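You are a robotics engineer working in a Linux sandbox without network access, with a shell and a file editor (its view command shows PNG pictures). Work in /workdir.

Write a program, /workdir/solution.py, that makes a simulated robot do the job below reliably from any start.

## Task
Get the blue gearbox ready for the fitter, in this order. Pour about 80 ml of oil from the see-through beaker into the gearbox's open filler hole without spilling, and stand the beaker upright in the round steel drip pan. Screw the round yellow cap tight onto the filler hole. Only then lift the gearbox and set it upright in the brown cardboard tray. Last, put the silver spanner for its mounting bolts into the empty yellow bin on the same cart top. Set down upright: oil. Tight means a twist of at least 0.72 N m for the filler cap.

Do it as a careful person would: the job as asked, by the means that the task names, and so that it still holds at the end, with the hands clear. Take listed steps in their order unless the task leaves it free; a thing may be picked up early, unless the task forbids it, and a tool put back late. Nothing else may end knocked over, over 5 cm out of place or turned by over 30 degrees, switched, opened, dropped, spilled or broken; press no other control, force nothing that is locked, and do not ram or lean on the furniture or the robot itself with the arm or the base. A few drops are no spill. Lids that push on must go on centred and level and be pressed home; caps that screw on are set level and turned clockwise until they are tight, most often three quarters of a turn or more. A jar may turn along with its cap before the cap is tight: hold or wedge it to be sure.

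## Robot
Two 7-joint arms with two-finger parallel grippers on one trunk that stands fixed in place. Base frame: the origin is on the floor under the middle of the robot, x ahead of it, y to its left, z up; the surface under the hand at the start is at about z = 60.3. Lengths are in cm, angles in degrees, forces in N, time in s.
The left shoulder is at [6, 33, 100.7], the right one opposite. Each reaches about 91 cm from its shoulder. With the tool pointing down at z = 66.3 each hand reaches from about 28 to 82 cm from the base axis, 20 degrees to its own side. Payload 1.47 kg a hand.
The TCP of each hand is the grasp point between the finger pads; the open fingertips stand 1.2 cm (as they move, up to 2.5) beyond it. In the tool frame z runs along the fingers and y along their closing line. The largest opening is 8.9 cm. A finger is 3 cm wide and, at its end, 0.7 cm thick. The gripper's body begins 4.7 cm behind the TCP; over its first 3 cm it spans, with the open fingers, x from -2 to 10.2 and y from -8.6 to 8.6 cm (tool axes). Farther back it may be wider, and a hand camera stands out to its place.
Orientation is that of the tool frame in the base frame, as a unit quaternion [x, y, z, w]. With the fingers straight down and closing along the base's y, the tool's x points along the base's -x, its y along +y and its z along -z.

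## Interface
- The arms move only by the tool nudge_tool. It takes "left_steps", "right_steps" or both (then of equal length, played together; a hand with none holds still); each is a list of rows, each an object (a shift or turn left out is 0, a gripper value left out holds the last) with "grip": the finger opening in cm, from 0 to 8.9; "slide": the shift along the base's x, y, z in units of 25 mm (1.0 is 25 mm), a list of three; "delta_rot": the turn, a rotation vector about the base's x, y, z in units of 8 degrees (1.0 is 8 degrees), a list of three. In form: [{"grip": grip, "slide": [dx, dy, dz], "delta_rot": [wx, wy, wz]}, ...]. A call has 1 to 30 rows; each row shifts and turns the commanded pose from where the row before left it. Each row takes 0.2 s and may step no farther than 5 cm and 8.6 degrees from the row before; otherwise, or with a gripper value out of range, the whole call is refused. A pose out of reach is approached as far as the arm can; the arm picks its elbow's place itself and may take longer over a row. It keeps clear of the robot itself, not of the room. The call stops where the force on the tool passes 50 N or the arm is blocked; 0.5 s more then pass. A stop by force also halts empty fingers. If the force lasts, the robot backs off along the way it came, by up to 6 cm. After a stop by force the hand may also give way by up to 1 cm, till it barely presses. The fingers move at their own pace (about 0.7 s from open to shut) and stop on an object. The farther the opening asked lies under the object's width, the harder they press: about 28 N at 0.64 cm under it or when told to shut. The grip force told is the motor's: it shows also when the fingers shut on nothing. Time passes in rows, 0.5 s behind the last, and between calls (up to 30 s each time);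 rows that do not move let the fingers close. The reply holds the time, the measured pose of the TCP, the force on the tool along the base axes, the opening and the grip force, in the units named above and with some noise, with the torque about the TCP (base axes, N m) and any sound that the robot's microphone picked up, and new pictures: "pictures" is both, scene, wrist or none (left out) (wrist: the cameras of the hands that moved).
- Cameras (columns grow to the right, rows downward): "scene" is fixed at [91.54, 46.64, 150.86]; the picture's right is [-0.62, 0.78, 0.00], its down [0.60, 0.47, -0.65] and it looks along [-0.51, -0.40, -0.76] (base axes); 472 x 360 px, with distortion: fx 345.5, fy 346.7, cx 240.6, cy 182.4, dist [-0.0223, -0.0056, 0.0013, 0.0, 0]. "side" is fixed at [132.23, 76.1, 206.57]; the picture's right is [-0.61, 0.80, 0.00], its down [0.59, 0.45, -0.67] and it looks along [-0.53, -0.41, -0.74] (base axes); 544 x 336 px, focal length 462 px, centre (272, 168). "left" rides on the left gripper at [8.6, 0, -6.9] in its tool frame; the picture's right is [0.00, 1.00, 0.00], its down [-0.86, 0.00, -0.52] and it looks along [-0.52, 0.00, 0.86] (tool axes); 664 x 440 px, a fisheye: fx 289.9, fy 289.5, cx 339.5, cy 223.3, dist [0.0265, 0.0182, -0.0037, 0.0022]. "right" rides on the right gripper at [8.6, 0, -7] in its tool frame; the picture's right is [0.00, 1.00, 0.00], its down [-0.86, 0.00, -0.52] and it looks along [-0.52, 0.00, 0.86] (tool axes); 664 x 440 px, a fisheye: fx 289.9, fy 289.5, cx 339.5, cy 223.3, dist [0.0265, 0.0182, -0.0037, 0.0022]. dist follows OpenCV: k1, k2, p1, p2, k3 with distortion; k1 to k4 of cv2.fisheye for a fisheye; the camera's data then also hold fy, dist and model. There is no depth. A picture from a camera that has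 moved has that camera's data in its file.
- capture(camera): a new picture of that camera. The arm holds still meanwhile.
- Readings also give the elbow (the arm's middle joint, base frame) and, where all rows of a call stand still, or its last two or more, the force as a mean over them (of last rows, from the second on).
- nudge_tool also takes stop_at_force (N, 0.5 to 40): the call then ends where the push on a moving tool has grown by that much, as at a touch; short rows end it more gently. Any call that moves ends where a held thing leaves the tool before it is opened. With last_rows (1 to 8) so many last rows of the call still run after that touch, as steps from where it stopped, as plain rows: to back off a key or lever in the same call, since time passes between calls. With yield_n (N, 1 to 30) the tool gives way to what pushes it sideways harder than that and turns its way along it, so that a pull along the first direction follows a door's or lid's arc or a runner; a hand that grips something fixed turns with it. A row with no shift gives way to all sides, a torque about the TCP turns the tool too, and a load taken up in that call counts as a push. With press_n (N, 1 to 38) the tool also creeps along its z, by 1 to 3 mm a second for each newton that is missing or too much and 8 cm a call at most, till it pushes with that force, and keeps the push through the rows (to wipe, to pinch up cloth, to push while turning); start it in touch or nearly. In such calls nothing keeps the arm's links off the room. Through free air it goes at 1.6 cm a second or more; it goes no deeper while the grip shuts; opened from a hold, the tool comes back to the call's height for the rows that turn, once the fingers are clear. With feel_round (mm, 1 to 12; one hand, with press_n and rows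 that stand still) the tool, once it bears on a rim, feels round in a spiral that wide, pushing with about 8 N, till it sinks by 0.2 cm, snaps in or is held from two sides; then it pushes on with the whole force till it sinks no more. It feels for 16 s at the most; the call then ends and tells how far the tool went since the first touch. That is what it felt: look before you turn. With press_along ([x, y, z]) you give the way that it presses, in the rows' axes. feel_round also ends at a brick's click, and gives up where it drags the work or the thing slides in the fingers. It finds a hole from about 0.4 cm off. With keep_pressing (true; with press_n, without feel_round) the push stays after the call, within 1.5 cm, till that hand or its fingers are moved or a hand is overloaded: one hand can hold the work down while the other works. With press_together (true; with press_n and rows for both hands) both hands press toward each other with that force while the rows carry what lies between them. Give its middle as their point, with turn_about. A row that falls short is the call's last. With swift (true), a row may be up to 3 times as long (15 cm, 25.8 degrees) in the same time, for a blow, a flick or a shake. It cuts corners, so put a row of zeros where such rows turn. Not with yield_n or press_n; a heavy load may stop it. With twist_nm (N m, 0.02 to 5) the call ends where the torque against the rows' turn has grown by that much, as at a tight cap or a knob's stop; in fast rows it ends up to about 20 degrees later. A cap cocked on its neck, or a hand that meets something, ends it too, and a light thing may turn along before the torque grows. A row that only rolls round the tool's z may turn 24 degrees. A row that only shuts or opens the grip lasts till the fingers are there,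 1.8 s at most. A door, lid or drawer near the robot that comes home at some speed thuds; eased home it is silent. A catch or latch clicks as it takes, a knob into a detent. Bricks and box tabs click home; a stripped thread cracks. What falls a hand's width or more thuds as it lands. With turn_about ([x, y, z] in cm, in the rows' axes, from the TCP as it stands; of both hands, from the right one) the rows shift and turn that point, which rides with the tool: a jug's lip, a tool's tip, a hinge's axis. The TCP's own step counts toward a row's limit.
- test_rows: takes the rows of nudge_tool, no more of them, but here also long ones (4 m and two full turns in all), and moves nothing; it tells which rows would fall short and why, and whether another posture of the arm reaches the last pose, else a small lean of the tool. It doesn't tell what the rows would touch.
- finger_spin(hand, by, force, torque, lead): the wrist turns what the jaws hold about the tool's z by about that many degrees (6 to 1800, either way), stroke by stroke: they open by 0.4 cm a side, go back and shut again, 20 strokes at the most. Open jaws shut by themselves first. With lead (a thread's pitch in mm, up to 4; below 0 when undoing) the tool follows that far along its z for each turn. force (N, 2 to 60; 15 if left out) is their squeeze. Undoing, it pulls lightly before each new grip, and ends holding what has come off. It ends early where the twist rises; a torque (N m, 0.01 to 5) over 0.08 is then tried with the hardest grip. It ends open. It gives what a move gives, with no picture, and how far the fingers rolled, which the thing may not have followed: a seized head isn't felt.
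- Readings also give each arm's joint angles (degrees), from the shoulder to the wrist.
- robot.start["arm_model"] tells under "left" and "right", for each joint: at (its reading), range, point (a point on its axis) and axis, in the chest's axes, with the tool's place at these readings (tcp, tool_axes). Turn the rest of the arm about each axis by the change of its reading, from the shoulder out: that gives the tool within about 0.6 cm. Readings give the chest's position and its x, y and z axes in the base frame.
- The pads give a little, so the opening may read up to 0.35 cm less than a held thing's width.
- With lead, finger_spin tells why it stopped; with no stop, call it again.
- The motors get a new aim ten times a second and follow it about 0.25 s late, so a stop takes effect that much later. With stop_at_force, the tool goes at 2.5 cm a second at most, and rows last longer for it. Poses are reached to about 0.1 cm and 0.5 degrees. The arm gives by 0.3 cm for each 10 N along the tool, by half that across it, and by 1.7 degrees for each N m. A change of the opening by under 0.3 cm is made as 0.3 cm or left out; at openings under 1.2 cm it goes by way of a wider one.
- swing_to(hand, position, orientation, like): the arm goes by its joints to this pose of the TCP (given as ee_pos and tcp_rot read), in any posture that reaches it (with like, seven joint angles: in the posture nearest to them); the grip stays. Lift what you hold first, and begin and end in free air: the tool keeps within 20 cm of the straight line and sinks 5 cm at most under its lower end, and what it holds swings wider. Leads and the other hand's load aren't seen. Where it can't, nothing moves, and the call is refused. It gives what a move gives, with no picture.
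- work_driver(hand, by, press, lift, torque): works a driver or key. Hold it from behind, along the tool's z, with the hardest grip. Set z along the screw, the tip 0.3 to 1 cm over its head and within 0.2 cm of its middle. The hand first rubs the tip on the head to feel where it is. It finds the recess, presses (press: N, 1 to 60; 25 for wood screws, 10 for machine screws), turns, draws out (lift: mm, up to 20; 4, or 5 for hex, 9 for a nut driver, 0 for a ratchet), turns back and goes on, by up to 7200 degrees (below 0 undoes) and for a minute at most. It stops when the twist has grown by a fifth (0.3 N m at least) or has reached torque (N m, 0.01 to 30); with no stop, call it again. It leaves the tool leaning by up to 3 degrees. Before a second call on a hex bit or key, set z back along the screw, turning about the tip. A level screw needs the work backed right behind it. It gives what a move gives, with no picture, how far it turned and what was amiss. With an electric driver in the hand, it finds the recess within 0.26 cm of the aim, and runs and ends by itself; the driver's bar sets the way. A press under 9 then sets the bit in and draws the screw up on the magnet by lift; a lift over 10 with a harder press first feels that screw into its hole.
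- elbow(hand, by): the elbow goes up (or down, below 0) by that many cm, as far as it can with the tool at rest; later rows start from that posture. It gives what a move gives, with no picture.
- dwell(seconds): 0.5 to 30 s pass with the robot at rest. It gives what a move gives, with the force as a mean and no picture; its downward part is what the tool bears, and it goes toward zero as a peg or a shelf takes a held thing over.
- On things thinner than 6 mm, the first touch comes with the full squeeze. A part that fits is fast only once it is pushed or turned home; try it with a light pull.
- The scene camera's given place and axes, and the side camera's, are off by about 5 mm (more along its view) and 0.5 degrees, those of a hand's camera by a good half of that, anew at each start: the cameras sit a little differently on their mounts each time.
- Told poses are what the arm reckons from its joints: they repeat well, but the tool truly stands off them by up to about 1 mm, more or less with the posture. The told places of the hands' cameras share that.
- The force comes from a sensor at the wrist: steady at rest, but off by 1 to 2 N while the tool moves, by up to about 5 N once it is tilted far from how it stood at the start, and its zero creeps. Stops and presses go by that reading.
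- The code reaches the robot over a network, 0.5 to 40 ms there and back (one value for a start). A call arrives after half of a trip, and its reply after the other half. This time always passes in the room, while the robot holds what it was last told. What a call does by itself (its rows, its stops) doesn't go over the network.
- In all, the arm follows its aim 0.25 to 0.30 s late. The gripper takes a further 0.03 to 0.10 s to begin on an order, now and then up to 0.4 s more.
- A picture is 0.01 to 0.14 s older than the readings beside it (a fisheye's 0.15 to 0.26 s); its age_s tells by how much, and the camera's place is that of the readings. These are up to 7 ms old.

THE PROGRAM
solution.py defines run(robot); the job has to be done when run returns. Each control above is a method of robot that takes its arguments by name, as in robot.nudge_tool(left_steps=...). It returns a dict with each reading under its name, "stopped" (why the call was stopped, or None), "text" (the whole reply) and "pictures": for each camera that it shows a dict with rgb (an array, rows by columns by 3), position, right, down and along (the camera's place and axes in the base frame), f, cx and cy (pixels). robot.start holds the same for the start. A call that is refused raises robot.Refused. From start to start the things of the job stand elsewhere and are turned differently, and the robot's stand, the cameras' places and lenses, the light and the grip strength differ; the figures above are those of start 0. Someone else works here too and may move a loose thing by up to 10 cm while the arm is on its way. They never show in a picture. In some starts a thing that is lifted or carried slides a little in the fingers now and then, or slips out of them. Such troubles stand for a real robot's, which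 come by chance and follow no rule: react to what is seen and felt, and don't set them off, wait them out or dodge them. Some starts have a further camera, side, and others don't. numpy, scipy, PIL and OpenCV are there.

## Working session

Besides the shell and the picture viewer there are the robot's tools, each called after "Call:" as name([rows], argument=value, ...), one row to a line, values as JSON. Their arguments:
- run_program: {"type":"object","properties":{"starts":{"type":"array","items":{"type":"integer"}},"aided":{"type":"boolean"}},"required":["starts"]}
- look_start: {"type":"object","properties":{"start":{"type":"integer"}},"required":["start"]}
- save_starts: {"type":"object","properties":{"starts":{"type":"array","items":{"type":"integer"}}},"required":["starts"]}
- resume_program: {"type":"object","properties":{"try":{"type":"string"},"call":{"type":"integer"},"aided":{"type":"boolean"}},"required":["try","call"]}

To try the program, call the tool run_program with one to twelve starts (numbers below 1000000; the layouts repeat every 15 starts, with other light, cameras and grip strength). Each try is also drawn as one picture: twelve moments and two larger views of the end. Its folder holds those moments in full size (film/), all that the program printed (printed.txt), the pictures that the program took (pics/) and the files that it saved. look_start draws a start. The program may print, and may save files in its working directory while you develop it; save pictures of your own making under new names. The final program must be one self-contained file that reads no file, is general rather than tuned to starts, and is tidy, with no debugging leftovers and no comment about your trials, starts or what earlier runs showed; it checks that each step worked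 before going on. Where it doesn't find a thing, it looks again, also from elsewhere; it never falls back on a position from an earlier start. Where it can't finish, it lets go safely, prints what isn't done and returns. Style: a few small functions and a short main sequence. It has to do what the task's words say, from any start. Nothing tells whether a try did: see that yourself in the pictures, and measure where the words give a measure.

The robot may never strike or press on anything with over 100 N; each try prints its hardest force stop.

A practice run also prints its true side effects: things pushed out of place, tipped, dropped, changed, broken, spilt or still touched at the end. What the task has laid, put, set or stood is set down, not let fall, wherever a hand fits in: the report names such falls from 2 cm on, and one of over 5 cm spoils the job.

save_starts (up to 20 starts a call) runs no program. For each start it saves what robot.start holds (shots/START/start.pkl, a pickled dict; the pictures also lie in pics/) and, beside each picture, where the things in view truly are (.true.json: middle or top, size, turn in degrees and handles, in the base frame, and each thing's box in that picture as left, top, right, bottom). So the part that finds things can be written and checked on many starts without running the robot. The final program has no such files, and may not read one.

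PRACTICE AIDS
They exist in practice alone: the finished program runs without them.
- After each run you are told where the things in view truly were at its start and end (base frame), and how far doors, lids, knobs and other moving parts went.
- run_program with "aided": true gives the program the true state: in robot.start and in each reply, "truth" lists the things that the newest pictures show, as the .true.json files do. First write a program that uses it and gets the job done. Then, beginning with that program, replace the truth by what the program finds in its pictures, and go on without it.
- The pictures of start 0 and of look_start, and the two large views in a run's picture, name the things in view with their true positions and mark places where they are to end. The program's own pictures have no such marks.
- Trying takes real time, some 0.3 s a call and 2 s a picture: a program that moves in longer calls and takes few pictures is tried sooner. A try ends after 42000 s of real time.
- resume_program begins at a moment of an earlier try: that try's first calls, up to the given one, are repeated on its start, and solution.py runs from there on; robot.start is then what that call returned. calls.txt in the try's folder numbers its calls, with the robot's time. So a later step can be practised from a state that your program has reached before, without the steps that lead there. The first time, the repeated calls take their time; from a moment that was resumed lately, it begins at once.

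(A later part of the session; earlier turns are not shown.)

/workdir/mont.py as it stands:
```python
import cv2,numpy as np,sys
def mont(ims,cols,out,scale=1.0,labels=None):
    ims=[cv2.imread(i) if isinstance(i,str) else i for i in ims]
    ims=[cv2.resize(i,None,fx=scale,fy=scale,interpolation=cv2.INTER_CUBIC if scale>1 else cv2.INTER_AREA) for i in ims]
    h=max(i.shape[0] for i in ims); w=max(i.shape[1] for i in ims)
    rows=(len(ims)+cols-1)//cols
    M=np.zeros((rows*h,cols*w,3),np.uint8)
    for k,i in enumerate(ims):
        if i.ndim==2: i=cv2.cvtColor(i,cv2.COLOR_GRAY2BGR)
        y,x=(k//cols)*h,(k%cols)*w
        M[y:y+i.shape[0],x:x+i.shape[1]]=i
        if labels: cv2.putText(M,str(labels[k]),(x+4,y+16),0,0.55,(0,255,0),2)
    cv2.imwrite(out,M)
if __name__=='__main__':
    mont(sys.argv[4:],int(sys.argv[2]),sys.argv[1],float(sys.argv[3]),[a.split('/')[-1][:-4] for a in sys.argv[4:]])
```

```bash
cd /workdir; cat src/h_carry.py src/i_spanner.py src/j_main.py; cat build.py; cat dev/log.py; ls dev
```

```text
# ---------------------------------------------------------------- the gearbox

WEIGHT, SQUEEZE = 21.5, 32           # N: too heavy for one hand, so two carry it squeezed between them
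STAND_OFF = 0.9                      # of the fingertips from the housing, on the way down
OVER_WALL = 7.5                      # the lift that clears the tray's wall
FOOTPRINT = np.concatenate([oblong(TABLE, 8.4, 5, 1.5)[:, 0], ring(BODY_RADIUS, TABLE)[:, 0],
                            stack([10.5, 12.2, 0, 0], [0, 0, 8, 10.4], TABLE + 4.7)])


def squeezing(bearing, gap=0.0):
    """The pose, in the gearbox's axes, in which both open fingertips bear on the housing from that side."""
    tips = ahead(bearing, np.sqrt(BODY_RADIUS ** 2 - OPEN ** 2 / 4) + gap, TABLE + 7.1)
    return aim(tips, bearing + 180, 45, 0, (1.5, 0, fingertip(OPEN)))


def squeeze_costs(cell, place, within=None):
    """The sides from which a hand misses boss and shafts, and the cost of each pair of them (left, right)."""
    sides = np.r_[-9:10:3, 88:113:3, 160:275:3]
    poses = beside(squeezing(sides, STAND_OFF), place, FLOOR if within else 0)
    room = cell.room(carried(hand_shape(OPEN), poses), skip=["capped gearbox"], within=within)
    left, right = (0.5 * tight(room + 0.3) + arm.strain(poses) + 8 * tight(60 - abs(wrap(poses[:, 3] + 90 * arm.side)))
                   for arm in cell.arms)
    return sides, left[:, None] + right + 10 * tight(58 - abs(wrap(sides[:, None] - sides + 180)))


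def footprints(places):
    return FOOTPRINT @ np.swapaxes(turn(places[..., 2]), -1, -2) + at(places, 0)[..., None, :]


def tray_room(cell, places):
    """The least distance of the gearbox from the tray's walls, seen from above."""
    return clearance(footprints(places) * [1, 1, 0], SOLIDS["tray"], cell.places["tray"], within=True)


def plan_goal(cell, yaw):
    """The gearbox's place in the tray at this yaw, and the cost of each squeeze there."""
    goals = stack(*grid(np.arange(-5, 5, 0.2), np.arange(-5, 5, 0.2)), yaw) + at(cell.places["tray"], 0)
    room = tray_room(cell, goals)
    best = (np.minimum(room, 1.2) - np.hypot(*goals[:, :2].T) / 20).argmax()
    return goals[best], squeeze_costs(cell, goals[best], "tray")[1] + 0.5 * tight(room[best] - 0.2)


def plan_squeeze(cell):
    """Both hands' poses, in the gearbox's axes, from which it can be carried into the tray as it stands."""
    here = cell.places["capped gearbox"]
    sides, cost = squeeze_costs(cell, here, "tray" if tray_room(cell, here) > -2 else None)
    pair = cheapest(cost + plan_goal(cell, here[2])[1], "carry the gearbox")
    return {arm: squeezing(sides[index], STAND_OFF) for arm, index in zip(cell.arms, pair)}


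def slide_path(here, spot):
    """The places that the gearbox passes when it is slid to a spot and then turned there."""
    return np.concatenate([np.linspace(here, at(spot, here[2]), 12), np.linspace(at(spot, here[2]), spot, 36)])


def plan_slide(cell):
    """The spot and yaw, reached by turning clockwise, from which the gearbox is best carried; None if it is there."""
    here, tray = cell.places["capped gearbox"], cell.places["tray"]
    plans = [((squeeze_costs(cell, here)[1] + plan_goal(cell, here[2])[1]).min() - 2.5, None)]
    for yaw in here[2] - (here[2] - tray[2] - np.array([-11, 0, 11, 169, 180, 191])) % 360:
        into = plan_goal(cell, yaw)[1]
        for way, aside in zip(*grid(np.arange(0, 0.51, 0.1), [-8, -4, 0, 4, 8])):
            spot = at(here + way * (tray - here) + [0, aside, 0], yaw)
            room = cell.room(footprints(slide_path(here, spot)[3:]), skip=["capped gearbox"]).min()
            cost = 2 * tight(room - 0.3) + np.hypot(*(spot - here)[:2]) / 20 + (here[2] - yaw) / 250
            if cost < 20:
                plans.append((cost + (squeeze_costs(cell, spot)[1] + into).min(), spot))
    return plans[cheapest(np.array([cost for cost, _ in plans]), "line the gearbox up")[0]][1]


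def slide_gearbox(cell, spot):
    """Slide and turn the gearbox on the cart by its cap. Turning clockwise cannot loosen that."""
    arm, here = cell.right, cell.places["capped gearbox"]
    spot = at(spot, max(spot[2], here[2] - STROKE))
    arm.grip(OPEN)
    grasp = approach(cell, "capped gearbox",
                     lambda c: plan_from_above(c, "capped gearbox", CAP_TOP + CAP_GRIP, here[2] - spot[2]))[arm]
    if np.hypot(*(cell.places["capped gearbox"] - here)[:2]) < 1.5:
        arm.grip(0)
        require(arm.holds(CAP_WIDTH), "the hand has missed the cap")
        zero = arm.read("force")[2]
        for _ in range(8):
            if zero - arm.read("force")[2] < WEIGHT / 3:
                cell.play({arm: arm.path_to(raised(arm.pose, 0.1))}, 0.02)
        path = beside(grasp, slide_path(here, spot))
        cell.follow({arm: path + arm.pose - path[0]}, GENTLE)
        cell.places["capped gearbox"] = spot
        arm.grip(OPEN)
    arm.rise()
    relocate(cell, "capped gearbox", [arm.look()])
    arm.park()


class Squeeze:
    """The gearbox between the open fingertips of both hands."""

    def __init__(self, cell):
        for arm in cell.arms:
            arm.grip(OPEN)
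        grasps = approach(cell, "capped gearbox", plan_squeeze)
        self.cell, self.start = cell, cell.places["capped gearbox"]
        poses = {arm: beside(shifted(grasp, ahead(grasp[3], STAND_OFF)), self.start) for arm, grasp in grasps.items()}
        cell.go(poses, 0.1)
        self.unloaded = sum(arm.read("force")[2] for arm in cell.arms)
        self.press(SQUEEZE)
        self.hold = {arm: at(pose[:2] - self.start[:2], arm.pose[2]) for arm, pose in poses.items()}

    def press(self, force):
        rest = [{"slide": [0, 0, 0]}] * 10
        self.cell.call("nudge_tool", left_steps=rest, right_steps=rest, press_n=force, press_together=True)

    def load(self):
        return self.unloaded - sum(arm.read("force")[2] for arm in self.cell.arms)

    def move(self, place, lift, pace):
        """Move toward a place and lift, making good each arm's sag, so that the gearbox hangs level."""
        ways = {arm: at(place, lift) + hold - arm.pose[:3] for arm, hold in self.hold.items()}
        level = np.mean(list(ways.values()), 0)
        paths = {arm: np.linspace(arm.pose, shifted(arm.pose, at(level, way[2]))) for arm, way in ways.items()}
        return self.cell.play(paths, pace, press_n=SQUEEZE, press_together=True)

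    def haul(self, place, lift, pace=0.3):
        require(not self.move(place, lift, pace), f"the carry was stopped: {self.cell.reply['stopped']}")
        require(self.load() > WEIGHT / 2, "the hands do not bear the gearbox")

    def land(self, place, floor):
        self.haul(place, floor + 1.2)
        for _ in range(8):
            if self.load() > 3:
                self.move(place, floor - 0.4, 0.08)
        self.cell.places["capped gearbox"] = place
        self.press(3)

    def release(self):
        poses = {arm: shifted(arm.pose, ahead(arm.pose[3], -1.5)) for arm in self.cell.arms}
        for goal, pace in ((poses, 0.15), ({arm: cruising(pose) for arm, pose in poses.items()}, GENTLE)):
            for _ in range(4):
                if not self.cell.play({arm: arm.path_to(pose) for arm, pose in goal.items()}, pace):
                    break


def carry_gearbox(cell):
    """Lift the gearbox with both hands and set it in the tray, or else back where it stood."""
    squeeze = Squeeze(cell)
    start = squeeze.start
    try:
        goal = plan_goal(cell, start[2])[0]
        squeeze.haul(start, 2.5, 0.1)
        squeeze.haul(start, OVER_WALL)
        for place in np.linspace(start, goal, 4)[1:]:
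            squeeze.haul(place, OVER_WALL, 0.4)
        require(in_place(cell, "tray", [arm.look() for arm in cell.arms]), "the tray has moved")
        goal = plan_goal(cell, start[2])[0]
        squeeze.haul(goal, OVER_WALL - 1)
        squeeze.haul(goal, 4)
        squeeze.land(goal, FLOOR)
    except Failed:
        if min(np.hypot(*arm.read("force")[:2]) for arm in cell.arms) > SQUEEZE / 2:
            squeeze.move(cell.right.pose[:3] - squeeze.hold[cell.right], OVER_WALL, 0.3)
            squeeze.haul(start, OVER_WALL)
            squeeze.land(start, 0)
        raise
    finally:
        squeeze.release()


def pack_gearbox(cell):
    for _ in range(4):
        spot = None if tray_room(cell, cell.places["capped gearbox"]) > -2 else plan_slide(cell)
        if spot is None:
            break
        slide_gearbox(cell, spot)
    carry_gearbox(cell)
    views = [arm.look() for arm in cell.arms]
    relocate(cell, "capped gearbox", views, FLOOR)
    relocate(cell, "tray", views)
    require(tray_room(cell, cell.places["capped gearbox"]) > -0.5, "the gearbox is not well inside the tray")


# ---------------------------------------------------------------- the spanner

def plan_spanner(cell):
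    """The left hand's pose in the spanner's axes, and its pose in the bin's axes for laying it down."""
    arm, best = cell.left, []
    ends = stack(*grid([-10.4, 10.4], [-1.6, 1.6], [TABLE]))
    for flip, tilt in zip(*grid([0, 180], [0, 12])):
        corner = (-1.5 if tilt else 0, 0, fingertip(4))
        grasp = aim(np.array([0, 0, TABLE]), flip, tilt, 0, corner)
        x, y, yaw, roll = grid(np.arange(-4, 4.1), np.arange(-4, 4.1, 2), np.arange(0, 360, 15), [-24, -12, 0, 12, 24])
        drops = aim(stack(x, y, TABLE + FLOOR), yaw, tilt, roll, corner)
        pick, poses = beside(grasp, cell.places["spanner"]), beside(drops, cell.places["bin"])
        shape = np.concatenate([hand_shape(4), (ends - grasp[:3]) @ axes(grasp)])
        cost = (tight(cell.room(carried(hand_shape(4), pick), skip=["spanner"])) + arm.strain(pick) + tilt / 12
                + tight(cell.room(carried(shape, poses), skip=["spanner"], within="bin")) + arm.strain(poses)
                + abs(roll) / 40)
        best.append((cost.min(), grasp, drops[cost.argmin()]))
    return best[cheapest(np.array([plan[0] for plan in best]), "move the spanner")[0]][1:]


def stow_spanner(cell):
    arm = cell.left
    arm.grip(4)
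    grasp = approach(cell, "spanner", lambda c: {arm: plan_spanner(c)[0]}, heights=(10, 4, 1))[arm]
    require(arm.touch_down(1.6), "the fingers do not meet the cart")
    arm.go(raised(arm.pose, 0.2), 0.1)
    arm.take_up(1.1, 0)
    drop = approach(cell, "bin", lambda c: {arm: plan_spanner(c)[1]}, heights=(16,))[arm]
    pose = beside(drop, cell.places["bin"])
    arm.set_down(pose, 3, clear=15, force=6)
    cell.places["spanner"] = np.r_[pose[:2], pose[3] - grasp[3]]
    relocate(cell, "spanner", [arm.look()], FLOOR)


# ---------------------------------------------------------------- the job

STEPS = [("set up the cameras", calibrate_cameras, ["gearbox", "beaker", "pan", "bin", "tray"]),
         ("pour the oil and stand the beaker in the pan", pour_oil, ["gearbox", "beaker", "pan"]),
         ("screw the cap on", fit_cap, ["gearbox", "cap", "capped gearbox"]),
         ("tighten the cap", tighten_cap, ["capped gearbox"]),
         ("set the gearbox in the tray", pack_gearbox, ["capped gearbox", "tray"]),
         ("put the spanner into the bin", stow_spanner, ["spanner", "bin"])]


def get_clear(cell):
    for action in (Arm.let_go, Arm.rise, Arm.park):
        for arm in cell.arms:
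            try:
                action(arm)
            except Failed as failure:
                print(f"The {arm.name} hand cannot get clear: {failure}")


def attempt(cell, what, step, needed):
    """Do a step; where it fails, get clear, look at everything afresh and try again."""
    for retry in range(4):
        try:
            if retry or any(cell.places.get(name, 0) is None for name in needed):
                survey(cell, needed)
            step(cell)
            return True
        except Failed as failure:
            print(f"Could not {what}: {failure}")
        finally:
            get_clear(cell)
    return False


def run(robot):
    cell = Cell(robot)
    for index, step in enumerate(STEPS):
        if not attempt(cell, *step):
            print("Not done:", "; ".join(what for what, _, _ in STEPS[index:]))
            return
    print("The job is done.")
import sys,glob
s=''.join(open(f).read() for f in sorted(glob.glob('/workdir/src/*.py')))
for f in sys.argv[1:]:
    s+='\n\n'+(open('/workdir/dev/'+f).read() if f.endswith('.py') else f+'\n')
open('/workdir/solution.py','w').write(s)
import pickle, time, sys, traceback
np.set_printoptions(precision=2,suppress=True,linewidth=200)
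_F=open('log.txt','w')
def say(*a): _F.write(' '.join(map(str,a))+'\n'); _F.flush()
_print=print
def print(*a,**k): _print(*a,**k); say('>>>',*a)
LOG=[]; TRUTH={}; RAW={}; CALLS=[0]
TN={'worm gearbox':'gearbox','filler cap':'cap','oil beaker':'beaker','cleaning pan':'pan','kit tray':'tray','parts bin':'bin','spanner':'spanner'}
def _truth(r):
    for t in r.get('truth') or []:
        if 'centre' in t and t['name'] in TN:
            n=TN[t['name']]; c=np.array(t['centre'][:2]); RAW[n]=t
            if n=='gearbox': c=c-turn(t['yaw'])[:2,:2]@[2.1,2.7]
            p=np.r_[c,t['yaw']+90*(n=='bin')]
            if n in TRUTH and np.hypot(*(p-TRUTH[n])[:2])>.5 and n not in HELD: say('   TRUTH',n,TRUTH[n],'->',p,'z',t['centre'][2])
            TRUTH[n]=p
HELD={'beaker'}
def _who(k=2):
    return '/'.join(f.name for f in traceback.extract_stack()[:-k] if f.name not in ('<module>','run','attempt','<genexpr>','<dictcomp>','<lambda>','<listcomp>','_w','_run','main','go','follow','play') and 'solution' in f.filename)
def _look(self):
    self.cell.call("dwell", seconds=0.5)
    r=self.cell.robot.capture(camera=self.name); CALLS[0]+=1; _truth(r)
    v=View(r["pictures"][self.name], self.mount); v.idx=len(LOG)
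    LOG.append(dict(pic=r["pictures"][self.name],hand=self.name,pose=self.pose,mount=self.mount,truth=dict(TRUTH),raw=dict(RAW),who=_who(),call=CALLS[0],places=dict(self.cell.places),width=self.read('gripper_width')))
    return v
Arm.look=_look
def _err(name,p):
    t=TRUTH.get(name.replace('capped ',''))
    if t is None: return p
    e=p-t; per=LOOKS[name][0]; e[2]=(e[2]+per/2)%per-per/2 if per else 0
    return f'err {e}'
_find,_refine=find,refine; _depth=[0]
def find(views,name,*a):
    _depth[0]=1; t=time.process_time(); p,s=_find(views,name,*a); _depth[0]=0
    say(f'  FIND {name} {_who(1)} v{views[-1].idx} z{LOG[views[-1].idx]["pose"][2]:.0f} {_err(name,p)} sure {s:.2f} ({time.process_time()-t:.1f}s)'); return p,s
def refine(views,name,*a):
    p,s=_refine(views,name,*a)
    if not _depth[0]: say(f'  REFINE {name} {_who(1)} v{views[-1].idx} z{LOG[views[-1].idx]["pose"][2]:.0f} {_err(name,p)} share {s:.2f}')
    return p,s
_call=Cell.call
def call(self,tool,**k):
    t0=time.time(); _call(self,tool,**k); CALLS[0]+=1
    if tool=='dwell' and k['seconds']<1 and 'haul' not in _who(): return
    r=self.reply; s=f"#{CALLS[0]} t{r['clock']:.0f} r{time.time()-t0:.0f} {_who()} {tool if tool!='nudge_tool' else ''}"
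    for a in self.arms:
        if f'{a.name}_steps' in k or k.get('hand')==a.name or tool=='dwell':
            s+=f" | {a.name[0].upper()}{len(k.get(a.name+'_steps',''))} {np.round(a.pose,1).tolist()} F{r[a.name+'_force']} T{r[a.name+'_torque']} w{r[a.name+'_gripper_width']} g{r[a.name+'_grasp_force']} q{np.round(a.read('joint angles')).astype(int).tolist()}"
    say(s.replace(', ',' '))
    tail=r['text'].split('chest axes')[-1].split('\n')[1:]
    if tail or r['stopped']: say('   NOTE',r['stopped'],'|',' '.join(tail)[:500])
Cell.call=call
def _spy(name):
    f=globals()[name]
    def _w(*a,**k):
        o=f(*a,**k); say('  ',name.upper(),{x.name:p for x,p in o.items()} if isinstance(o,dict) else o); return o
    globals()[name]=_w
for _n in ('find_rim','measure_oil','plan_pour','plan_slide','plan_squeeze','plan_tightening','find_held_cap'): _spy(_n)
_cheapest=cheapest
def cheapest(c,w): say(f'   cost {c.min():.1f} {w}'); return _cheapest(c,w)
_run=run
def run(robot):
    t0=time.time()
    try: (globals().get('trial') or _run)(robot)
    except Exception: print(traceback.format_exc()[-700:])
    pickle.dump(LOG,open('log.pkl','wb')); print('real',round(time.time()-t0),'calls',CALLS[0],'pics',len(LOG))

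_fo=fit_outline
def fit_outline(*a,**k):
    o=_fo(*a,**k); w=_who(1)
    if 'refine' not in w: say('  FIT',w,o)
    return o
base.py
c1.py
cam.py
data.py
e1.py
e2.py
e3.py
e4.py
e5.py
e6.py
e7.py
fix0.npy
geo.py
lib.py
log.py
m1.py
m2.py
m3.py
m4.py
mounts.pkl
p1.py
p2.py
show.py
t_bad.py
t_cal.py
t_dim.py
t_plan.py
t_rim.py
t_sq.py
t_survey.py
truths.pkl
x1.py
```

```bash
cd /workdir; grep -n "carry_gearbox\|NOTE\|>>>" runs/015_start1/log.txt | tail -50 | cut -c1-420
```

```text
110:   NOTE stopped in row 9 (left hand): the force on the tool changed by as much as was asked; the commanded pose now lies on the row's line, as far along as the tool got | stopped in row 9 (left hand): the force on the tool changed by as much as was asked; the commanded pose now lies on the row's line, as far along as the tool got
144:   NOTE stopped in row 7 (right hand): the force on the tool changed by as much as was asked; the commanded pose now lies on the row's line, as far along as the tool got | stopped in row 7 (right hand): the force on the tool changed by as much as was asked; the commanded pose now lies on the row's line, as far along as the tool got
153:   NOTE stopped in row 17 (right hand): the torque grew by the amount asked; the commanded pose is now the measured one | stopped in row 17 (right hand): the torque grew by the amount asked; the commanded pose is now the measured one
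217:#237 t440 r10 pack_gearbox/carry_gearbox/__init__/approach/travel  | L19 [44.1 1.1 86.3 -79.8 44.9 0.0] F[0.1 1.2 1.1] T[0.01 0.02 -0.03] w8.89 g0.1 q[46 5 -14 138 86 32 -122]
218:#238 t444 r9 pack_gearbox/carry_gearbox/__init__/approach/travel  | R18 [43.7 -11.0 86.3 77.0 44.9 -0.2] F[0.0 -0.5 -0.1] T[0.05 0.01 -0.01] w8.89 g0.0 q[46 -3 -27 147 78 36 -126]
219:  FIND capped gearbox pack_gearbox/carry_gearbox/__init__/approach/relocate/find v54 z86 err [-0.04  0.09 -0.09] sure 2.35 (0.8s)
220:#243 t452 r10 pack_gearbox/carry_gearbox/__init__/approach  | L13 [44.0 1.1 77.2 -79.3 44.9 -0.0] F[-0.1 1.3 1.4] T[0.01 0.01 -0.01] w8.89 g0.1 q[44 20 -12 134 105 36 -142] | R13 [43.9 -10.9 77.2 78.1 45.2 0.1] F[0.1 -0.5 -0.2] T[0.07 0.02 0.01] w8.89 g0.0 q[43 16 -25 143 97 44 -146]
221:  REFINE capped gearbox pack_gearbox/carry_gearbox/__init__/approach/in_place/refine v56 z77 err [-0.04  0.06  0.4 ] share 0.78
222:#248 t457 r5 pack_gearbox/carry_gearbox/__init__/approach  | L7 [44.0 1.1 72.2 -78.4 45.0 0.0] F[-0.1 1.2 1.3] T[0.01 -0.01 0.0] w8.89 g0.1 q[43 29 -12 132 114 38 -151] | R7 [43.9 -11.0 72.1 78.5 44.9 -0.1] F[0.1 -0.5 -0.1] T[0.05 0.02 0.0] w8.89 g0.0 q[41 26 -23 140 105 48 -155]
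223:  REFINE capped gearbox pack_gearbox/carry_gearbox/__init__/approach/in_place/refine v58 z72 err [-0.02  0.06  0.69] share 0.72
224:#253 t462 r5 pack_gearbox/carry_gearbox/__init__/approach  | L7 [43.9 1.1 67.2 -78.4 45.0 0.0] F[-0.1 1.2 1.2] T[0.02 -0.01 -0.01] w8.89 g0.0 q[43 38 -11 128 120 41 -157] | R7 [44.0 -11.0 67.2 78.5 44.9 -0.1] F[-0.1 -0.4 0.1] T[0.03 0.01 -0.01] w8.89 g0.0 q[39 36 -21 135 111 51 -161]
225:  REFINE capped gearbox pack_gearbox/carry_gearbox/__init__/approach/in_place/refine v60 z67 err [-0.02  0.08 -0.26] share 0.62
226:#258 t465 r2 pack_gearbox/carry_gearbox/__init__/approach  | L2 [44.0 1.0 67.1 -79.2 45.0 0.0] F[-0.1 1.2 1.2] T[0.02 -0.01 -0.01] w8.89 g0.0 q[42 39 -11 127 118 42 -157] | R2 [43.8 -11.0 67.2 77.9 45.2 0.2] F[-0.1 -0.4 -0.1] T[0.04 0.01 -0.01] w8.89 g0.1 q[39 36 -21 136 112 52 -161]
227:#259 t466 r2 pack_gearbox/carry_gearbox/__init__  | L4 [44.2 0.3 67.2 -79.2 45.0 0.0] F[0.0 1.4 1.1] T[0.0 0.0 -0.03] w8.89 g0.0 q[43 39 -11 126 118 41 -156] | R4 [44.0 -10.0 67.2 77.5 44.9 -0.0] F[0.1 -0.5 0.0] T[0.03 0.02 0.01] w8.89 g0.0 q[40 36 -20 135 113 50 -160]
228:#260 t469 r7 pack_gearbox/carry_gearbox/__init__/press  | L10 [44.3 -0.2 67.1 -78.6 43.9 0.2] F[-7.1 32.9 12.4] T[-0.28 -0.18 -0.24] w8.97 g1.1 q[44 39 -11 125 119 39 -155] | R10 [44.1 -9.6 67.2 76.5 43.8 -0.2] F[-3.7 -31.6 6.8] T[0.29 0.1 0.41] w8.97 g1.4 q[41 36 -20 135 115 48 -159]
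229:#261 t471 r6 pack_gearbox/carry_gearbox/haul/move  | L9 [44.1 -0.0 68.3 -78.3 42.2 -1.4] F[0.3 32.4 -12.7] T[0.03 0.54 -0.27] w8.97 g0.8 q[44 37 -10 126 115 37 -150] | R9 [44.0 -9.4 68.9 76.4 42.8 -0.7] F[-0.4 -31.5 -9.1] T[-0.19 -0.46 0.25] w8.97 g1.3 q[42 32 -20 136 113 45 -157]
230:#262 t473 r5 pack_gearbox/carry_gearbox/haul/move  | L8 [44.3 -0.2 74.4 -78.0 42.1 -1.0] F[0.9 33.5 -16.3] T[0.17 0.26 -0.2] w8.97 g0.4 q[45 26 -10 130 107 33 -141] | R8 [44.2 -9.5 74.8 76.4 43.4 -0.3] F[-1.0 -32.5 -5.5] T[0.02 -0.17 0.29] w8.97 g1.3 q[42 20 -21 140 104 41 -148]
231:#263 t476 r6 pack_gearbox/carry_gearbox/haul/move  | L8 [53.9 -0.1 74.4 -78.0 42.1 -0.6] F[1.5 33.0 -16.8] T[0.21 0.15 -0.32] w8.97 g0.9 q[40 36 -13 114 94 37 -130] | R8 [53.8 -9.5 74.7 76.2 43.6 0.0] F[-1.0 -32.0 -4.5] T[0.03 -0.01 0.4] w8.97 g0.8 q[37 32 -22 123 94 46 -138]
232:#264 t478 r9 pack_gearbox/carry_gearbox/haul/move  | L8 [63.4 -0.6 74.8 -78.3 42.6 -0.3] F[0.2 0.9 3.4] T[0.14 0.04 -0.02] w8.89 g0.0 q[35 48 -14 94 83 43 -118] | R8 [63.4 -9.4 74.8 76.3 43.3 -0.4] F[0.3 0.9 1.1] T[-0.12 0.01 0.0] w8.89 g0.0 q[32 44 -22 103 87 50 -128]
233:   NOTE stopped in row 8 (left hand): the arm was blocked (hand on something outside); the commanded pose is now the measured one | stops so far: 1 stopped in row 8 (left hand): the arm was blocked (hand on something outside); the commanded pose is now the measured one
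234:#265 t480 r7 pack_gearbox/carry_gearbox/release  | L4 [63.1 1.3 74.5 -78.0 42.2 -0.5] F[0.1 1.0 1.1] T[0.01 0.02 -0.03] w8.89 g0.0 q[34 46 -15 96 83 43 -120] | R4 [62.9 -11.0 74.8 76.1 43.0 -0.3] F[0.0 -0.3 -0.2] T[0.05 0.01 0.0] w8.89 g0.1 q[31 43 -22 105 86 50 -129]
235:   NOTE None | stops so far: 1
236:#266 t482 r9 pack_gearbox/carry_gearbox/release  | L8 [63.2 0.9 86.3 -78.4 42.8 -0.1] F[0.1 1.5 1.0] T[-0.06 0.0 -0.03] w8.89 g0.1 q[37 33 -20 100 72 47 -108] | R8 [63.0 -10.9 86.3 76.1 43.0 -0.3] F[0.1 -0.4 0.0] T[0.04 0.02 0.0] w8.89 g0.0 q[35 29 -28 107 74 53 -116]
237:   NOTE None | stops so far: 1
238:>>> Could not set the gearbox in the tray: the carry was stopped: stopped in row 8 (left hand): the arm was blocked (hand on something outside); the commanded pose is now the measured one
240:   NOTE None | stops so far: 1
242:   NOTE None | stops so far: 1
244:   NOTE None | stops so far: 1
246:   NOTE None | stops so far: 1
250:   NOTE None | stops so far: 1
258:   NOTE None | stops so far: 1
261:   NOTE None | stops so far: 1
264:   NOTE None | stops so far: 1
265:>>> Could not set the gearbox in the tray: not found: capped gearbox
267:   NOTE None | stops so far: 1
269:   NOTE None | stops so far: 1
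271:   NOTE None | stops so far: 1
279:   NOTE None | stops so far: 1
282:   NOTE None | stops so far: 1
285:   NOTE None | stops so far: 1
286:>>> Could not set the gearbox in the tray: not found: capped gearbox
288:   NOTE None | stops so far: 1
290:   NOTE None | stops so far: 1
292:   NOTE None | stops so far: 1
300:   NOTE None | stops so far: 1
303:   NOTE None | stops so far: 1
306:   NOTE None | stops so far: 1
307:>>> Could not set the gearbox in the tray: not found: capped gearbox
308:>>> Not done: set the gearbox in the tray; put the spanner into the bin
309:>>> real 6078 calls 334 pics 85
```

```bash
cd /workdir; grep -n "carry_gearbox\|NOTE\|>>>" runs/015_start10/log.txt | tail -42 | cut -c1-420; cat dev/x1.py; cat dev/show.py; cat dev/lib.py
```

```text
348:#381 t694 r10 pack_gearbox/carry_gearbox/__init__/approach  | L7 [38.3 -6.6 72.2 -62.7 44.9 0.1] F[-1.3 0.4 0.9] T[0.04 -0.09 0.08] w8.87 g0.2 q[74 31 -23 131 150 30 -151] | R7 [40.8 -18.1 72.1 87.3 45.2 -0.0] F[-0.4 -0.3 0.3] T[-0.05 -0.04 -0.02] w8.87 g0.1 q[36 26 -31 144 89 57 -161]
349:  REFINE capped gearbox pack_gearbox/carry_gearbox/__init__/approach/in_place/refine v88 z72 err [ 0.01  0.01 -0.88] share 0.73
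350:#386 t699 r11 pack_gearbox/carry_gearbox/__init__/approach  | L7 [38.4 -6.6 67.2 -63.2 44.7 -0.1] F[-1.1 0.4 0.7] T[0.02 -0.08 0.06] w8.87 g0.0 q[75 41 -24 128 153 36 -151] | R7 [40.8 -18.2 67.2 87.3 44.9 0.2] F[-0.5 0.1 0.3] T[-0.08 -0.05 -0.03] w8.87 g0.1 q[34 36 -28 139 96 60 -167]
351:  REFINE capped gearbox pack_gearbox/carry_gearbox/__init__/approach/in_place/refine v90 z67 err [-0.    0.01 -1.3 ] share 0.44
352:#391 t702 r4 pack_gearbox/carry_gearbox/__init__/approach  | L2 [38.3 -6.5 67.2 -63.3 45.1 0.2] F[-1.2 0.2 0.6] T[0.03 -0.09 0.07] w8.87 g0.0 q[75 41 -24 129 154 36 -152] | R2 [40.7 -18.1 67.1 86.7 44.9 -0.2] F[-0.3 0.0 0.6] T[-0.1 -0.03 0.0] w8.87 g0.1 q[34 36 -28 140 97 59 -168]
353:#392 t704 r5 pack_gearbox/carry_gearbox/__init__  | L4 [38.7 -7.3 67.1 -63.3 45.1 0.2] F[-1.1 0.4 0.6] T[0.0 -0.08 0.06] w8.87 g0.0 q[75 42 -24 127 153 36 -151] | R4 [40.8 -17.2 67.1 86.7 44.9 -0.2] F[-0.5 -0.2 0.3] T[-0.06 -0.05 -0.02] w8.87 g0.0 q[34 36 -27 140 98 59 -167]
354:#393 t706 r7 pack_gearbox/carry_gearbox/__init__/press  | L10 [39.0 -7.7 67.0 -62.5 44.1 0.1] F[-15.3 32.2 15.9] T[-0.32 -0.19 -0.13] w8.97 g1.6 q[75 42 -23 125 153 33 -150] | R10 [40.7 -16.7 67.2 85.5 44.1 0.0] F[4.3 -29.4 0.5] T[0.02 -0.03 0.21] w8.97 g1.5 q[36 35 -27 140 100 57 -166]
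355:#394 t708 r6 pack_gearbox/carry_gearbox/haul/move  | L9 [38.8 -7.6 68.3 -62.4 42.5 -1.6] F[-9.3 30.8 -6.6] T[-0.44 0.76 -0.23] w8.97 g1.2 q[74 39 -22 125 148 30 -146] | R9 [40.6 -16.6 69.0 85.2 43.2 -0.6] F[7.4 -30.6 -15.1] T[-0.31 -0.46 0.1] w8.97 g2.2 q[37 30 -27 143 98 54 -164]
356:#395 t710 r5 pack_gearbox/carry_gearbox/haul/move  | L7 [39.0 -7.7 74.3 -62.3 42.1 -1.0] F[-8.7 31.8 -11.0] T[-0.18 0.58 -0.19] w8.97 g1.3 q[74 29 -22 128 142 22 -142] | R7 [40.7 -16.7 74.8 85.3 43.7 -0.0] F[7.0 -31.7 -10.6] T[-0.13 -0.16 0.15] w8.97 g1.6 q[38 18 -30 147 88 50 -154]
357:#396 t713 r6 pack_gearbox/carry_gearbox/haul/move  | L10 [49.0 -12.2 74.2 -62.6 42.3 -1.2] F[-10.7 29.6 -9.3] T[-0.23 0.49 -0.37] w8.97 g1.0 q[64 41 -18 108 120 21 -123] | R10 [50.7 -21.2 74.8 85.0 43.5 -0.1] F[8.7 -29.4 -12.3] T[-0.23 -0.16 0.06] w8.97 g2.1 q[29 30 -32 128 80 60 -148]
358:#397 t716 r7 pack_gearbox/carry_gearbox/haul/move  | L10 [59.0 -16.4 73.9 -62.7 42.1 -2.3] F[7.5 -3.6 0.0] T[-0.05 -0.55 -0.16] w8.87 g0.4 q[57 56 -18 84 96 24 -97] | R10 [60.7 -25.2 74.8 84.8 43.1 -0.8] F[1.5 -0.7 2.0] T[-0.1 -0.62 -0.32] w8.87 g1.6 q[19 43 -30 106 75 67 -141]
359:   NOTE stopped in row 10 (left hand): the arm was blocked (hand on something outside); the commanded pose is now the measured one | stops so far: 1 stopped in row 10 (left hand): the arm was blocked (hand on something outside); the commanded pose is now the measured one
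360:#398 t717 r8 pack_gearbox/carry_gearbox/release  | L4 [58.1 -15.0 73.7 -62.6 41.9 -2.0] F[-1.1 0.4 0.2] T[-0.04 -0.1 0.05] w8.87 g0.1 q[56 53 -17 88 99 23 -102] | R4 [60.4 -26.8 74.7 84.7 43.2 -0.7] F[-0.4 0.1 0.3] T[-0.09 -0.04 -0.03] w8.87 g0.1 q[18 44 -30 105 74 68 -142]
361:   NOTE None | stops so far: 1
362:#399 t720 r10 pack_gearbox/carry_gearbox/release  | L9 [58.4 -15.1 86.4 -62.5 42.3 -2.6] F[-1.2 0.3 0.9] T[0.04 -0.09 0.07] w8.87 g0.0 q[61 39 -25 95 80 27 -82] | R9 [60.5 -26.7 86.3 84.9 43.1 -0.7] F[-0.4 -0.2 0.3] T[-0.06 -0.04 -0.03] w8.87 g0.1 q[22 30 -36 107 65 73 -131]
363:   NOTE None | stops so far: 1
364:>>> Could not set the gearbox in the tray: the carry was stopped: stopped in row 10 (left hand): the arm was blocked (hand on something outside); the commanded pose is now the measured one
366:   NOTE None | stops so far: 1
368:   NOTE None | stops so far: 1
370:   NOTE None | stops so far: 1
372:   NOTE None | stops so far: 1
377:   NOTE None | stops so far: 1
385:   NOTE None | stops so far: 1
388:   NOTE None | stops so far: 1
391:   NOTE None | stops so far: 1
392:>>> Could not set the gearbox in the tray: not found: capped gearbox
394:   NOTE None | stops so far: 1
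396:   NOTE None | stops so far: 1
398:   NOTE None | stops so far: 1
406:   NOTE None | stops so far: 1
409:   NOTE None | stops so far: 1
412:   NOTE None | stops so far: 1
413:>>> Could not set the gearbox in the tray: not found: capped gearbox
415:   NOTE None | stops so far: 1
417:   NOTE None | stops so far: 1
419:   NOTE None | stops so far: 1
427:   NOTE None | stops so far: 1
430:   NOTE None | stops so far: 1
433:   NOTE None | stops so far: 1
434:>>> Could not set the gearbox in the tray: not found: capped gearbox
435:>>> Not done: set the gearbox in the tray; put the spanner into the bin
436:>>> real 5016 calls 467 pics 115
def trial(robot):
    cell=Cell(robot); _truth(robot.start)
    cell.places={k:v.copy() for k,v in TRUTH.items()}
    for k in ('cap','beaker','pan'):
        if k in cell.places: cell.places[k][2]=0
    yaw=round(TRUTH['gearbox'][2]); L,R=cell.arms
    for a in cell.arms: a.swing(a.parked)
    if yaw in (-18,-112,-127):
        global relocate,in_place
        def relocate(cell,name,views,lift=0):
            find(views,name,TRUTH[name.replace('capped ','')][:2]-12,TRUTH[name.replace('capped ','')][:2]+12,lift)
            last=cell.places[name]; cell.places[name]=TRUTH[name.replace('capped ','')].copy()
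            if name=='cap': cell.places[name][2]=0
            return np.hypot(*(last-cell.places[name])[:2])
        def in_place(cell,name,views,lift=0):
            refine(views,name,cell.places[name],lift); return np.hypot(*(TRUTH[name.replace('capped ','')]-cell.places[name])[:2])<1
        fit_cap(cell); R.look(); R.swing(R.parked); tighten_cap(cell); R.look(); return
    width,offset={-82:(8.8,48),-47:(8.8,36),2:(7.5,36),179:(8.8,60),-170:(8.8,0),56:(8.8,48)}[yaw]
    cell.places['capped gearbox']=cell.places.pop('gearbox'); here=cell.places['capped gearbox']
    left=np.arange(0,360,4.); pairs=stack(left,left+180-offset+360*0,width)
    pairs=np.concatenate([pairs,stack(left,left+180+offset,width)])
    cost=0
    for arm,b in zip(cell.arms,pairs.T):
        g=squeezing(b,width); P=carried(hand_shape(width),g); poses=beside(g,here)
        cost=cost+tight(clearance(P,FEET_AND_BOSS+SHAFTS)-.3)*.3+tight(cell.room(carried(hand_shape(width),poses),skip=['capped gearbox']))+arm.strain(poses)+(wrap(poses[:,3]+(90-offset/2)*arm.side)/40)**2
    pair=pairs[cost.argmin()]; print('pair',pair,cost.min())
    G={a:squeezing(b,width) for a,b in zip(cell.arms,pair)}
    for a,b in zip(cell.arms,pair): a.grip(width); a.travel(beside(squeezing(b,width,.9),here))
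    for h in (10,4,0):
        V=[a.look() for a in cell.arms]; refine(V,'gearbox',here); here=TRUTH['gearbox'].copy()
        cell.go({a:beside(squeezing(b,width,.9),here,h) for a,b in zip(cell.arms,pair)},.25,stop_at_force=5)
    V=[a.look() for a in cell.arms]; refine(V,'gearbox',here)
    here=np.append(here,0)
    cell.go({a:beside(g,here) for a,g in G.items()},.1); cell.call('dwell',seconds=1)
    def haul(start,end,pace):
        path=aim(at(np.linspace(start,end),np.linspace(start[3],end[3])),np.linspace(start[2],end[2]))
        middle=-turn(start[2])@(G[R][:3]*[1,1,0])
        cell.play(dict.fromkeys(cell.arms,path),max(pace,effort(path[None])[-1]/29),press_n=SQUEEZE,press_together=True,turn_about=middle.tolist())
        cell.call('dwell',seconds=.5)
    def show(at_):
        v=L.look(); print('  GB',TRUTH['gearbox'],RAW['gearbox']['centre'][2],'want',at_,'hands',[np.round(a.pose-beside(g,at_,at_[3]),1) for a,g in G.items()])
    cell.call('nudge_tool',left_steps=[{'slide':[0,0,0]}]*10,right_steps=[{'slide':[0,0,0]}]*10,press_n=SQUEEZE,press_together=True); show(here)
    up=np.array([0,0,0,1.]); haul(here,here+2*up,.1); show(here+2*up)
    haul(here+2*up,here+8*up,.3); show(here+8*up); robot.capture(camera='scene')
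    heading=np.mean([wrap(a.pose[3]+90*a.side) for a in cell.arms])
    goal=here+[5,-2,-40 if heading>0 else 40,0]
    haul(here+8*up,goal+8*up,.4); show(goal+8*up); robot.capture(camera='scene')
    haul(goal+8*up,here+8*up,.4); goal=here
    haul(goal+8*up,goal+1.5*up,.3)
    for h in np.arange(1.5,-1.6,-.4):
        haul(goal+h*up,goal+(h-.4)*up,.05)
        if sum(a.read('force')[2] for a in cell.arms)>-2: break
    show(goal)
    for _ in range(3):
        if not cell.play({a:a.path_to(beside(shifted(g,ahead(g[3],-1.6)),goal,goal[3])) for a,g in G.items()},.15): break
    cell.go({a:raised(a.pose,12) for a in cell.arms},.6); show(goal)
import sys,pickle,cv2,numpy as np
sys.path.insert(0,'/workdir')
from mont import mont
L=pickle.load(open(f'/workdir/runs/{sys.argv[1]}/log.pkl','rb'))
ims=[]
for i in sys.argv[4:]:
    im=np.ascontiguousarray(L[int(i)]['pic']['rgb'][:,:,::-1]); cv2.putText(im,f"{i} {L[int(i)]['who'][-40:]}",(5,15),0,.5,(0,255,0)); ims.append(im)
mont(ims,int(sys.argv[2]),'/workdir/v/a.png',float(sys.argv[3]))
import sys,glob,pickle,time; sys.path[:0]=['/workdir/dev','/workdir']
exec(''.join(open(f).read() for f in sorted(glob.glob('/workdir/src/*.py'))))
np.set_printoptions(precision=2,suppress=True,linewidth=170)
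```

```bash
cd /workdir; grep -n "blocked" runs/*/log.txt runs/*/printed.txt | cut -c1-200 | head -20; grep -n "haul\|GB\|NOTE" runs/014_start11/log.txt | cut -c1-400 | head -30; cat runs/015_start1/calls.txt | sed -n 255,268p | cut -c1-300
```

```text
runs/015_start1/log.txt:233:   NOTE stopped in row 8 (left hand): the arm was blocked (hand on something outside); the commanded pose is now the measured one | stops so far: 1 stopped in row 8 (left h
runs/015_start1/log.txt:238:>>> Could not set the gearbox in the tray: the carry was stopped: stopped in row 8 (left hand): the arm was blocked (hand on something outside); the commanded pose is now t
runs/015_start10/log.txt:359:   NOTE stopped in row 10 (left hand): the arm was blocked (hand on something outside); the commanded pose is now the measured one | stops so far: 1 stopped in row 10 (lef
runs/015_start10/log.txt:364:>>> Could not set the gearbox in the tray: the carry was stopped: stopped in row 10 (left hand): the arm was blocked (hand on something outside); the commanded pose is now
runs/014_start11/printed.txt:27:   NOTE stopped in row 21 (left hand): the arm was blocked; the commanded pose is now the measured one | stops so far: 1 stopped in row 21 (left hand): the arm was bloc
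runs/015_start1/printed.txt:1:Could not set the gearbox in the tray: the carry was stopped: stopped in row 8 (left hand): the arm was blocked (hand on something outside); the commanded pose is now the
runs/015_start10/printed.txt:4:Could not set the gearbox in the tray: the carry was stopped: stopped in row 10 (left hand): the arm was blocked (hand on something outside); the commanded pose is now t
255 462.8 s capture
256 463.9 s dwell
257 463.9 s capture
258 464.9 s nudge_tool
259 466.3 s nudge_tool
260 468.9 s nudge_tool
261 471.2 s nudge_tool
262 473.4 s nudge_tool
263 475.6 s nudge_tool
264 478.2 s nudge_tool
265 479.6 s nudge_tool
266 481.8 s nudge_tool
267 484.3 s swing_to
268 487.1 s swing_togrep: runs/014_start11/log.txt: No such file or directory
```

```bash
cd /workdir; cut -c1-420 runs/014_start11/printed.txt | sed -n 15,45p; ls runs/015_start1 runs/015_start1/film; cat runs/015_start1/film/*.txt 2>/dev/null | head
```

```text
#26 t36 r2 trial  | L3 [34.1 -9.7 67.3 -74.2 44.8 0.2] F[-0.3 0.1 0.2] T[0.01 -0.02 0.03] w7.49 g0.1 q[72 39 -17 128 147 36 -156] | R3 [33.6 -21.6 67.4 69.9 44.7 -0.0] F[-0.4 0.7 0.0] T[-0.07 -0.07 -0.04] w7.49 g0.0 q[100 -70 -122 164 34 -21 -142]
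#27 t38 r2 trial dwell | L0 [34.1 -9.7 67.3 -74.2 44.8 0.2] F[-0.2 0.1 0.2] T[0.01 -0.02 0.01] w7.49 g0.0 q[72 39 -17 128 147 36 -156] | R0 [33.6 -21.6 67.4 69.9 44.7 -0.0] F[-0.5 1.0 0.1] T[-0.11 -0.08 -0.07] w7.49 g0.0 q[100 -70 -122 164 34 -21 -142]
#28 t40 r5 trial  | L10 [34.6 -9.9 66.8 -70.9 43.1 0.9] F[-0.8 30.4 4.1] T[0.03 -0.31 1.18] w7.99 g23.6 q[74 40 -18 126 151 32 -155] | R10 [34.1 -20.8 67.1 67.0 43.5 -0.7] F[-4.5 -31.9 3.7] T[-0.06 -0.12 -0.89] w7.8 g15.9 q[102 -76 -122 164 32 -30 -139]
   TRUTH gearbox [ 35.8  -15.77   2.  ] -> [ 36.3 -15.4   0. ] z 66.2
  GB [ 36.3 -15.4   0. ] 66.2 want [ 35.8  -15.77   2.     0.  ] hands [array([   0.5,   -0.2,   -0.5, -357.1,   -1.9,    0.9]), array([   0.5,    1. ,   -0.2, -363. ,   -1.5,   -0.7])]
#31 t44 r4 trial/haul  | L7 [34.6 -9.6 67.7 -70.7 41.8 -0.6] F[3.3 32.1 -13.4] T[0.07 0.65 1.02] w7.92 g16.0 q[73 38 -17 126 147 30 -152] | R7 [34.2 -20.5 68.7 67.0 42.8 -0.2] F[-3.4 -31.3 -8.5] T[-0.28 0.07 -0.75] w7.85 g17.3 q[102 -72 -118 166 35 -29 -136]
#32 t44 r2 trial/haul dwell | L0 [34.5 -9.6 67.7 -70.5 41.8 -0.6] F[3.5 32.0 -13.3] T[0.03 0.67 1.05] w7.92 g15.7 q[73 38 -17 126 147 30 -152] | R0 [34.2 -20.4 68.7 67.0 42.8 -0.2] F[-3.5 -31.0 -8.8] T[-0.29 0.06 -0.74] w7.85 g16.8 q[102 -73 -118 166 35 -30 -136]
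  GB [ 36.3 -15.2   0. ] 67.1 want [ 35.8  -15.77   2.     2.  ] hands [array([   0.5,    0.1,   -1.6, -356.5,   -3.2,   -0.6]), array([   0.6,    1.3,   -0.6, -363. ,   -2.2,   -0.2])]
#35 t48 r4 trial/haul  | L7 [34.5 -9.6 73.6 -70.2 41.7 -0.7] F[2.7 32.4 -15.6] T[0.11 0.71 1.15] w7.92 g16.6 q[73 28 -17 129 141 23 -147] | R7 [34.2 -20.3 75.0 66.6 43.4 -0.0] F[-2.9 -31.5 -6.4] T[-0.2 0.01 -1.01] w7.87 g18.2 q[94 -58 -101 172 44 -20 -127]
#36 t48 r2 trial/haul dwell | L0 [34.5 -9.6 73.6 -70.2 41.7 -0.7] F[2.7 32.4 -15.8] T[0.12 0.68 1.15] w7.92 g15.5 q[73 28 -17 129 141 23 -147] | R0 [34.2 -20.3 75.0 66.6 43.5 -0.1] F[-3.1 -31.6 -6.3] T[-0.19 0.01 -1.02] w7.87 g18.5 q[94 -58 -101 172 44 -20 -127]
  GB [ 36.35 -15.14   1.  ] 73.0 want [ 35.8  -15.77   2.     8.  ] hands [array([   0.4,    0.1,   -1.7, -356.2,   -3.3,   -0.7]), array([   0.5,    1.4,   -0.3, -363.4,   -1.5,   -0.1])]
#39 t55 r10 trial/haul  | L21 [38.8 -13.4 72.2 -30.8 40.5 0.9] F[0.5 0.2 0.5] T[0.0 0.04 -0.03] w7.25 g0.0 q[99 52 -39 103 176 -3 -127] | R21 [44.7 -21.4 75.6 106.1 43.5 -1.4] F[-1.3 0.2 0.3] T[-0.06 -0.2 -0.11] w7.2 g0.1 q[122 -38 -125 135 16 38 -126]
   NOTE stopped in row 21 (left hand): the arm was blocked; the commanded pose is now the measured one | stops so far: 1 stopped in row 21 (left hand): the arm was blocked; the commanded pose is now the measured one
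#40 t56 r4 trial/haul dwell | L0 [38.6 -13.4 72.0 -31.0 40.4 1.2] F[0.1 -0.2 -0.1] T[0.02 -0.01 0.01] w7.56 g0.1 q[99 52 -39 103 176 -3 -127] | R0 [44.7 -21.5 75.7 106.0 43.5 -1.4] F[-0.8 0.1 0.1] T[-0.05 -0.14 -0.08] w7.49 g0.0 q[122 -38 -125 135 16 38 -126]
   NOTE None | stops so far: 1
   TRUTH gearbox [ 36.35 -15.14   1.  ] -> [ 43.98 -16.59  46.  ] z 66.6
  GB [ 43.98 -16.59  46.  ] 66.6 want [ 40.8  -17.77  42.     8.  ] hands [array([   3.1,    0.8,   -3.2, -356.9,   -4.6,    1.1]), array([   1.7,    2.2,    0.4, -364. ,   -1.5,   -1.4])]
#43 t57 r3 trial/haul  | L21 [38.6 -13.4 72.0 -30.9 40.4 1.1] F[0.0 -0.1 0.0] T[0.02 0.0 0.01] w7.56 g0.1 q[99 52 -39 103 176 -3 -127] | R21 [44.7 -21.5 75.7 106.0 43.5 -1.4] F[-0.9 -0.2 0.1] T[-0.02 -0.15 -0.1] w7.49 g0.0 q[122 -38 -125 135 16 38 -126]
   NOTE stopped in row 1 (right hand): the held thing left the tool; the commanded pose is now the measured one | stops so far: 1 stopped in row 1 (right hand): the held thing left the tool; the commanded pose is now the measured one
#44 t58 r3 trial/haul dwell | L0 [38.6 -13.4 72.0 -30.9 40.4 1.1] F[0.1 -0.1 0.0] T[0.01 0.0 0.0] w7.56 g0.1 q[99 52 -39 103 176 -3 -127] | R0 [44.7 -21.5 75.7 106.0 43.5 -1.4] F[-0.9 0.0 0.2] T[-0.05 -0.16 -0.09] w7.49 g0.0 q[122 -38 -125 135 16 38 -126]
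   NOTE None | stops so far: 1
#45 t60 r5 trial/haul  | L8 [40.2 -15.2 70.8 -30.7 41.3 2.9] F[-9.8 5.1 11.1] T[0.23 0.06 0.19] w8.09 g13.3 q[97 58 -39 96 174 -6 -124] | R8 [44.7 -20.3 72.0 106.1 42.2 -3.0] F[-3.2 -3.7 10.9] T[-0.09 -0.15 -0.13] w7.8 g5.9 q[126 -44 -128 135 12 30 -126]
   NOTE stopped in row 7 (right hand): the force on the tool passed its limit at 74 N (the readings are from after the stop) (hand on the other arm); the commanded pose is now the measured one | stops so far: 2, the hardest at 74 N stopped in row 7 (right hand): the force on the tool passed its limit at 74 N (the readings are from after the stop) (hand on the other arm); the commanded pose is now the measured one
#46 t61 r3 trial/haul dwell | L0 [40.1 -15.1 70.9 -30.1 40.7 2.9] F[-12.9 7.3 16.2] T[0.45 0.04 0.24] w7.63 g14.5 q[97 58 -38 95 174 -7 -124] | R0 [44.8 -20.2 72.2 105.8 42.5 -3.0] F[-2.5 -5.3 19.6] T[-0.17 -0.04 0.03] w7.61 g12.7 q[126 -45 -128 135 12 30 -125]
   NOTE None | stops so far: 2, the hardest at 74 N
#47 t63 r5 trial/haul  | L3 [40.7 -15.5 70.7 -29.7 41.5 3.1] F[-22.6 20.1 18.6] T[0.06 -0.07 0.04] w7.99 g19.8 q[96 60 -39 93 174 -7 -122] | R3 [45.0 -20.1 71.9 104.9 41.9 -3.7] F[10.1 -17.9 24.5] T[-0.05 -0.15 -0.06] w8.35 g21.0 q[126 -45 -128 136 12 28 -125]
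   NOTE None | stops so far: 2, the hardest at 74 N
#48 t64 r3 trial/haul dwell | L0 [40.7 -15.6 70.7 -29.7 41.5 3.1] F[-22.4 19.9 18.8] T[0.04 -0.34 0.24] w7.99 g19.7 q[96 60 -38 93 174 -8 -122] | R0 [45.0 -20.2 71.9 104.9 41.9 -3.7] F[10.4 -18.6 25.7] T[-0.06 0.12 0.15] w8.35 g20.8 q[126 -45 -128 136 12 28 -125]
   NOTE None | stops so far: 2, the hardest at 74 N
   TRUTH gearbox [ 43.98 -16.59  46.  ] -> [ 44.88 -17.49  46.  ] z 66.8
   TRUTH cap [ 55.  -16.5 -89. ] -> [ 55.5 -17.  -90. ] z 61.1
runs/015_start1:
calls.txt
film
film.png
log.pkl
log.txt
pics
printed.txt
solution.py

runs/015_start1/film:
00_0s.png
01_35s.png
02_63s.png
03_86s.png
04_112s.png
05_146s.png
06_204s.png
07_259s.png
08_329s.png
09_408s.png
10_514s.png
11_633s.png
```

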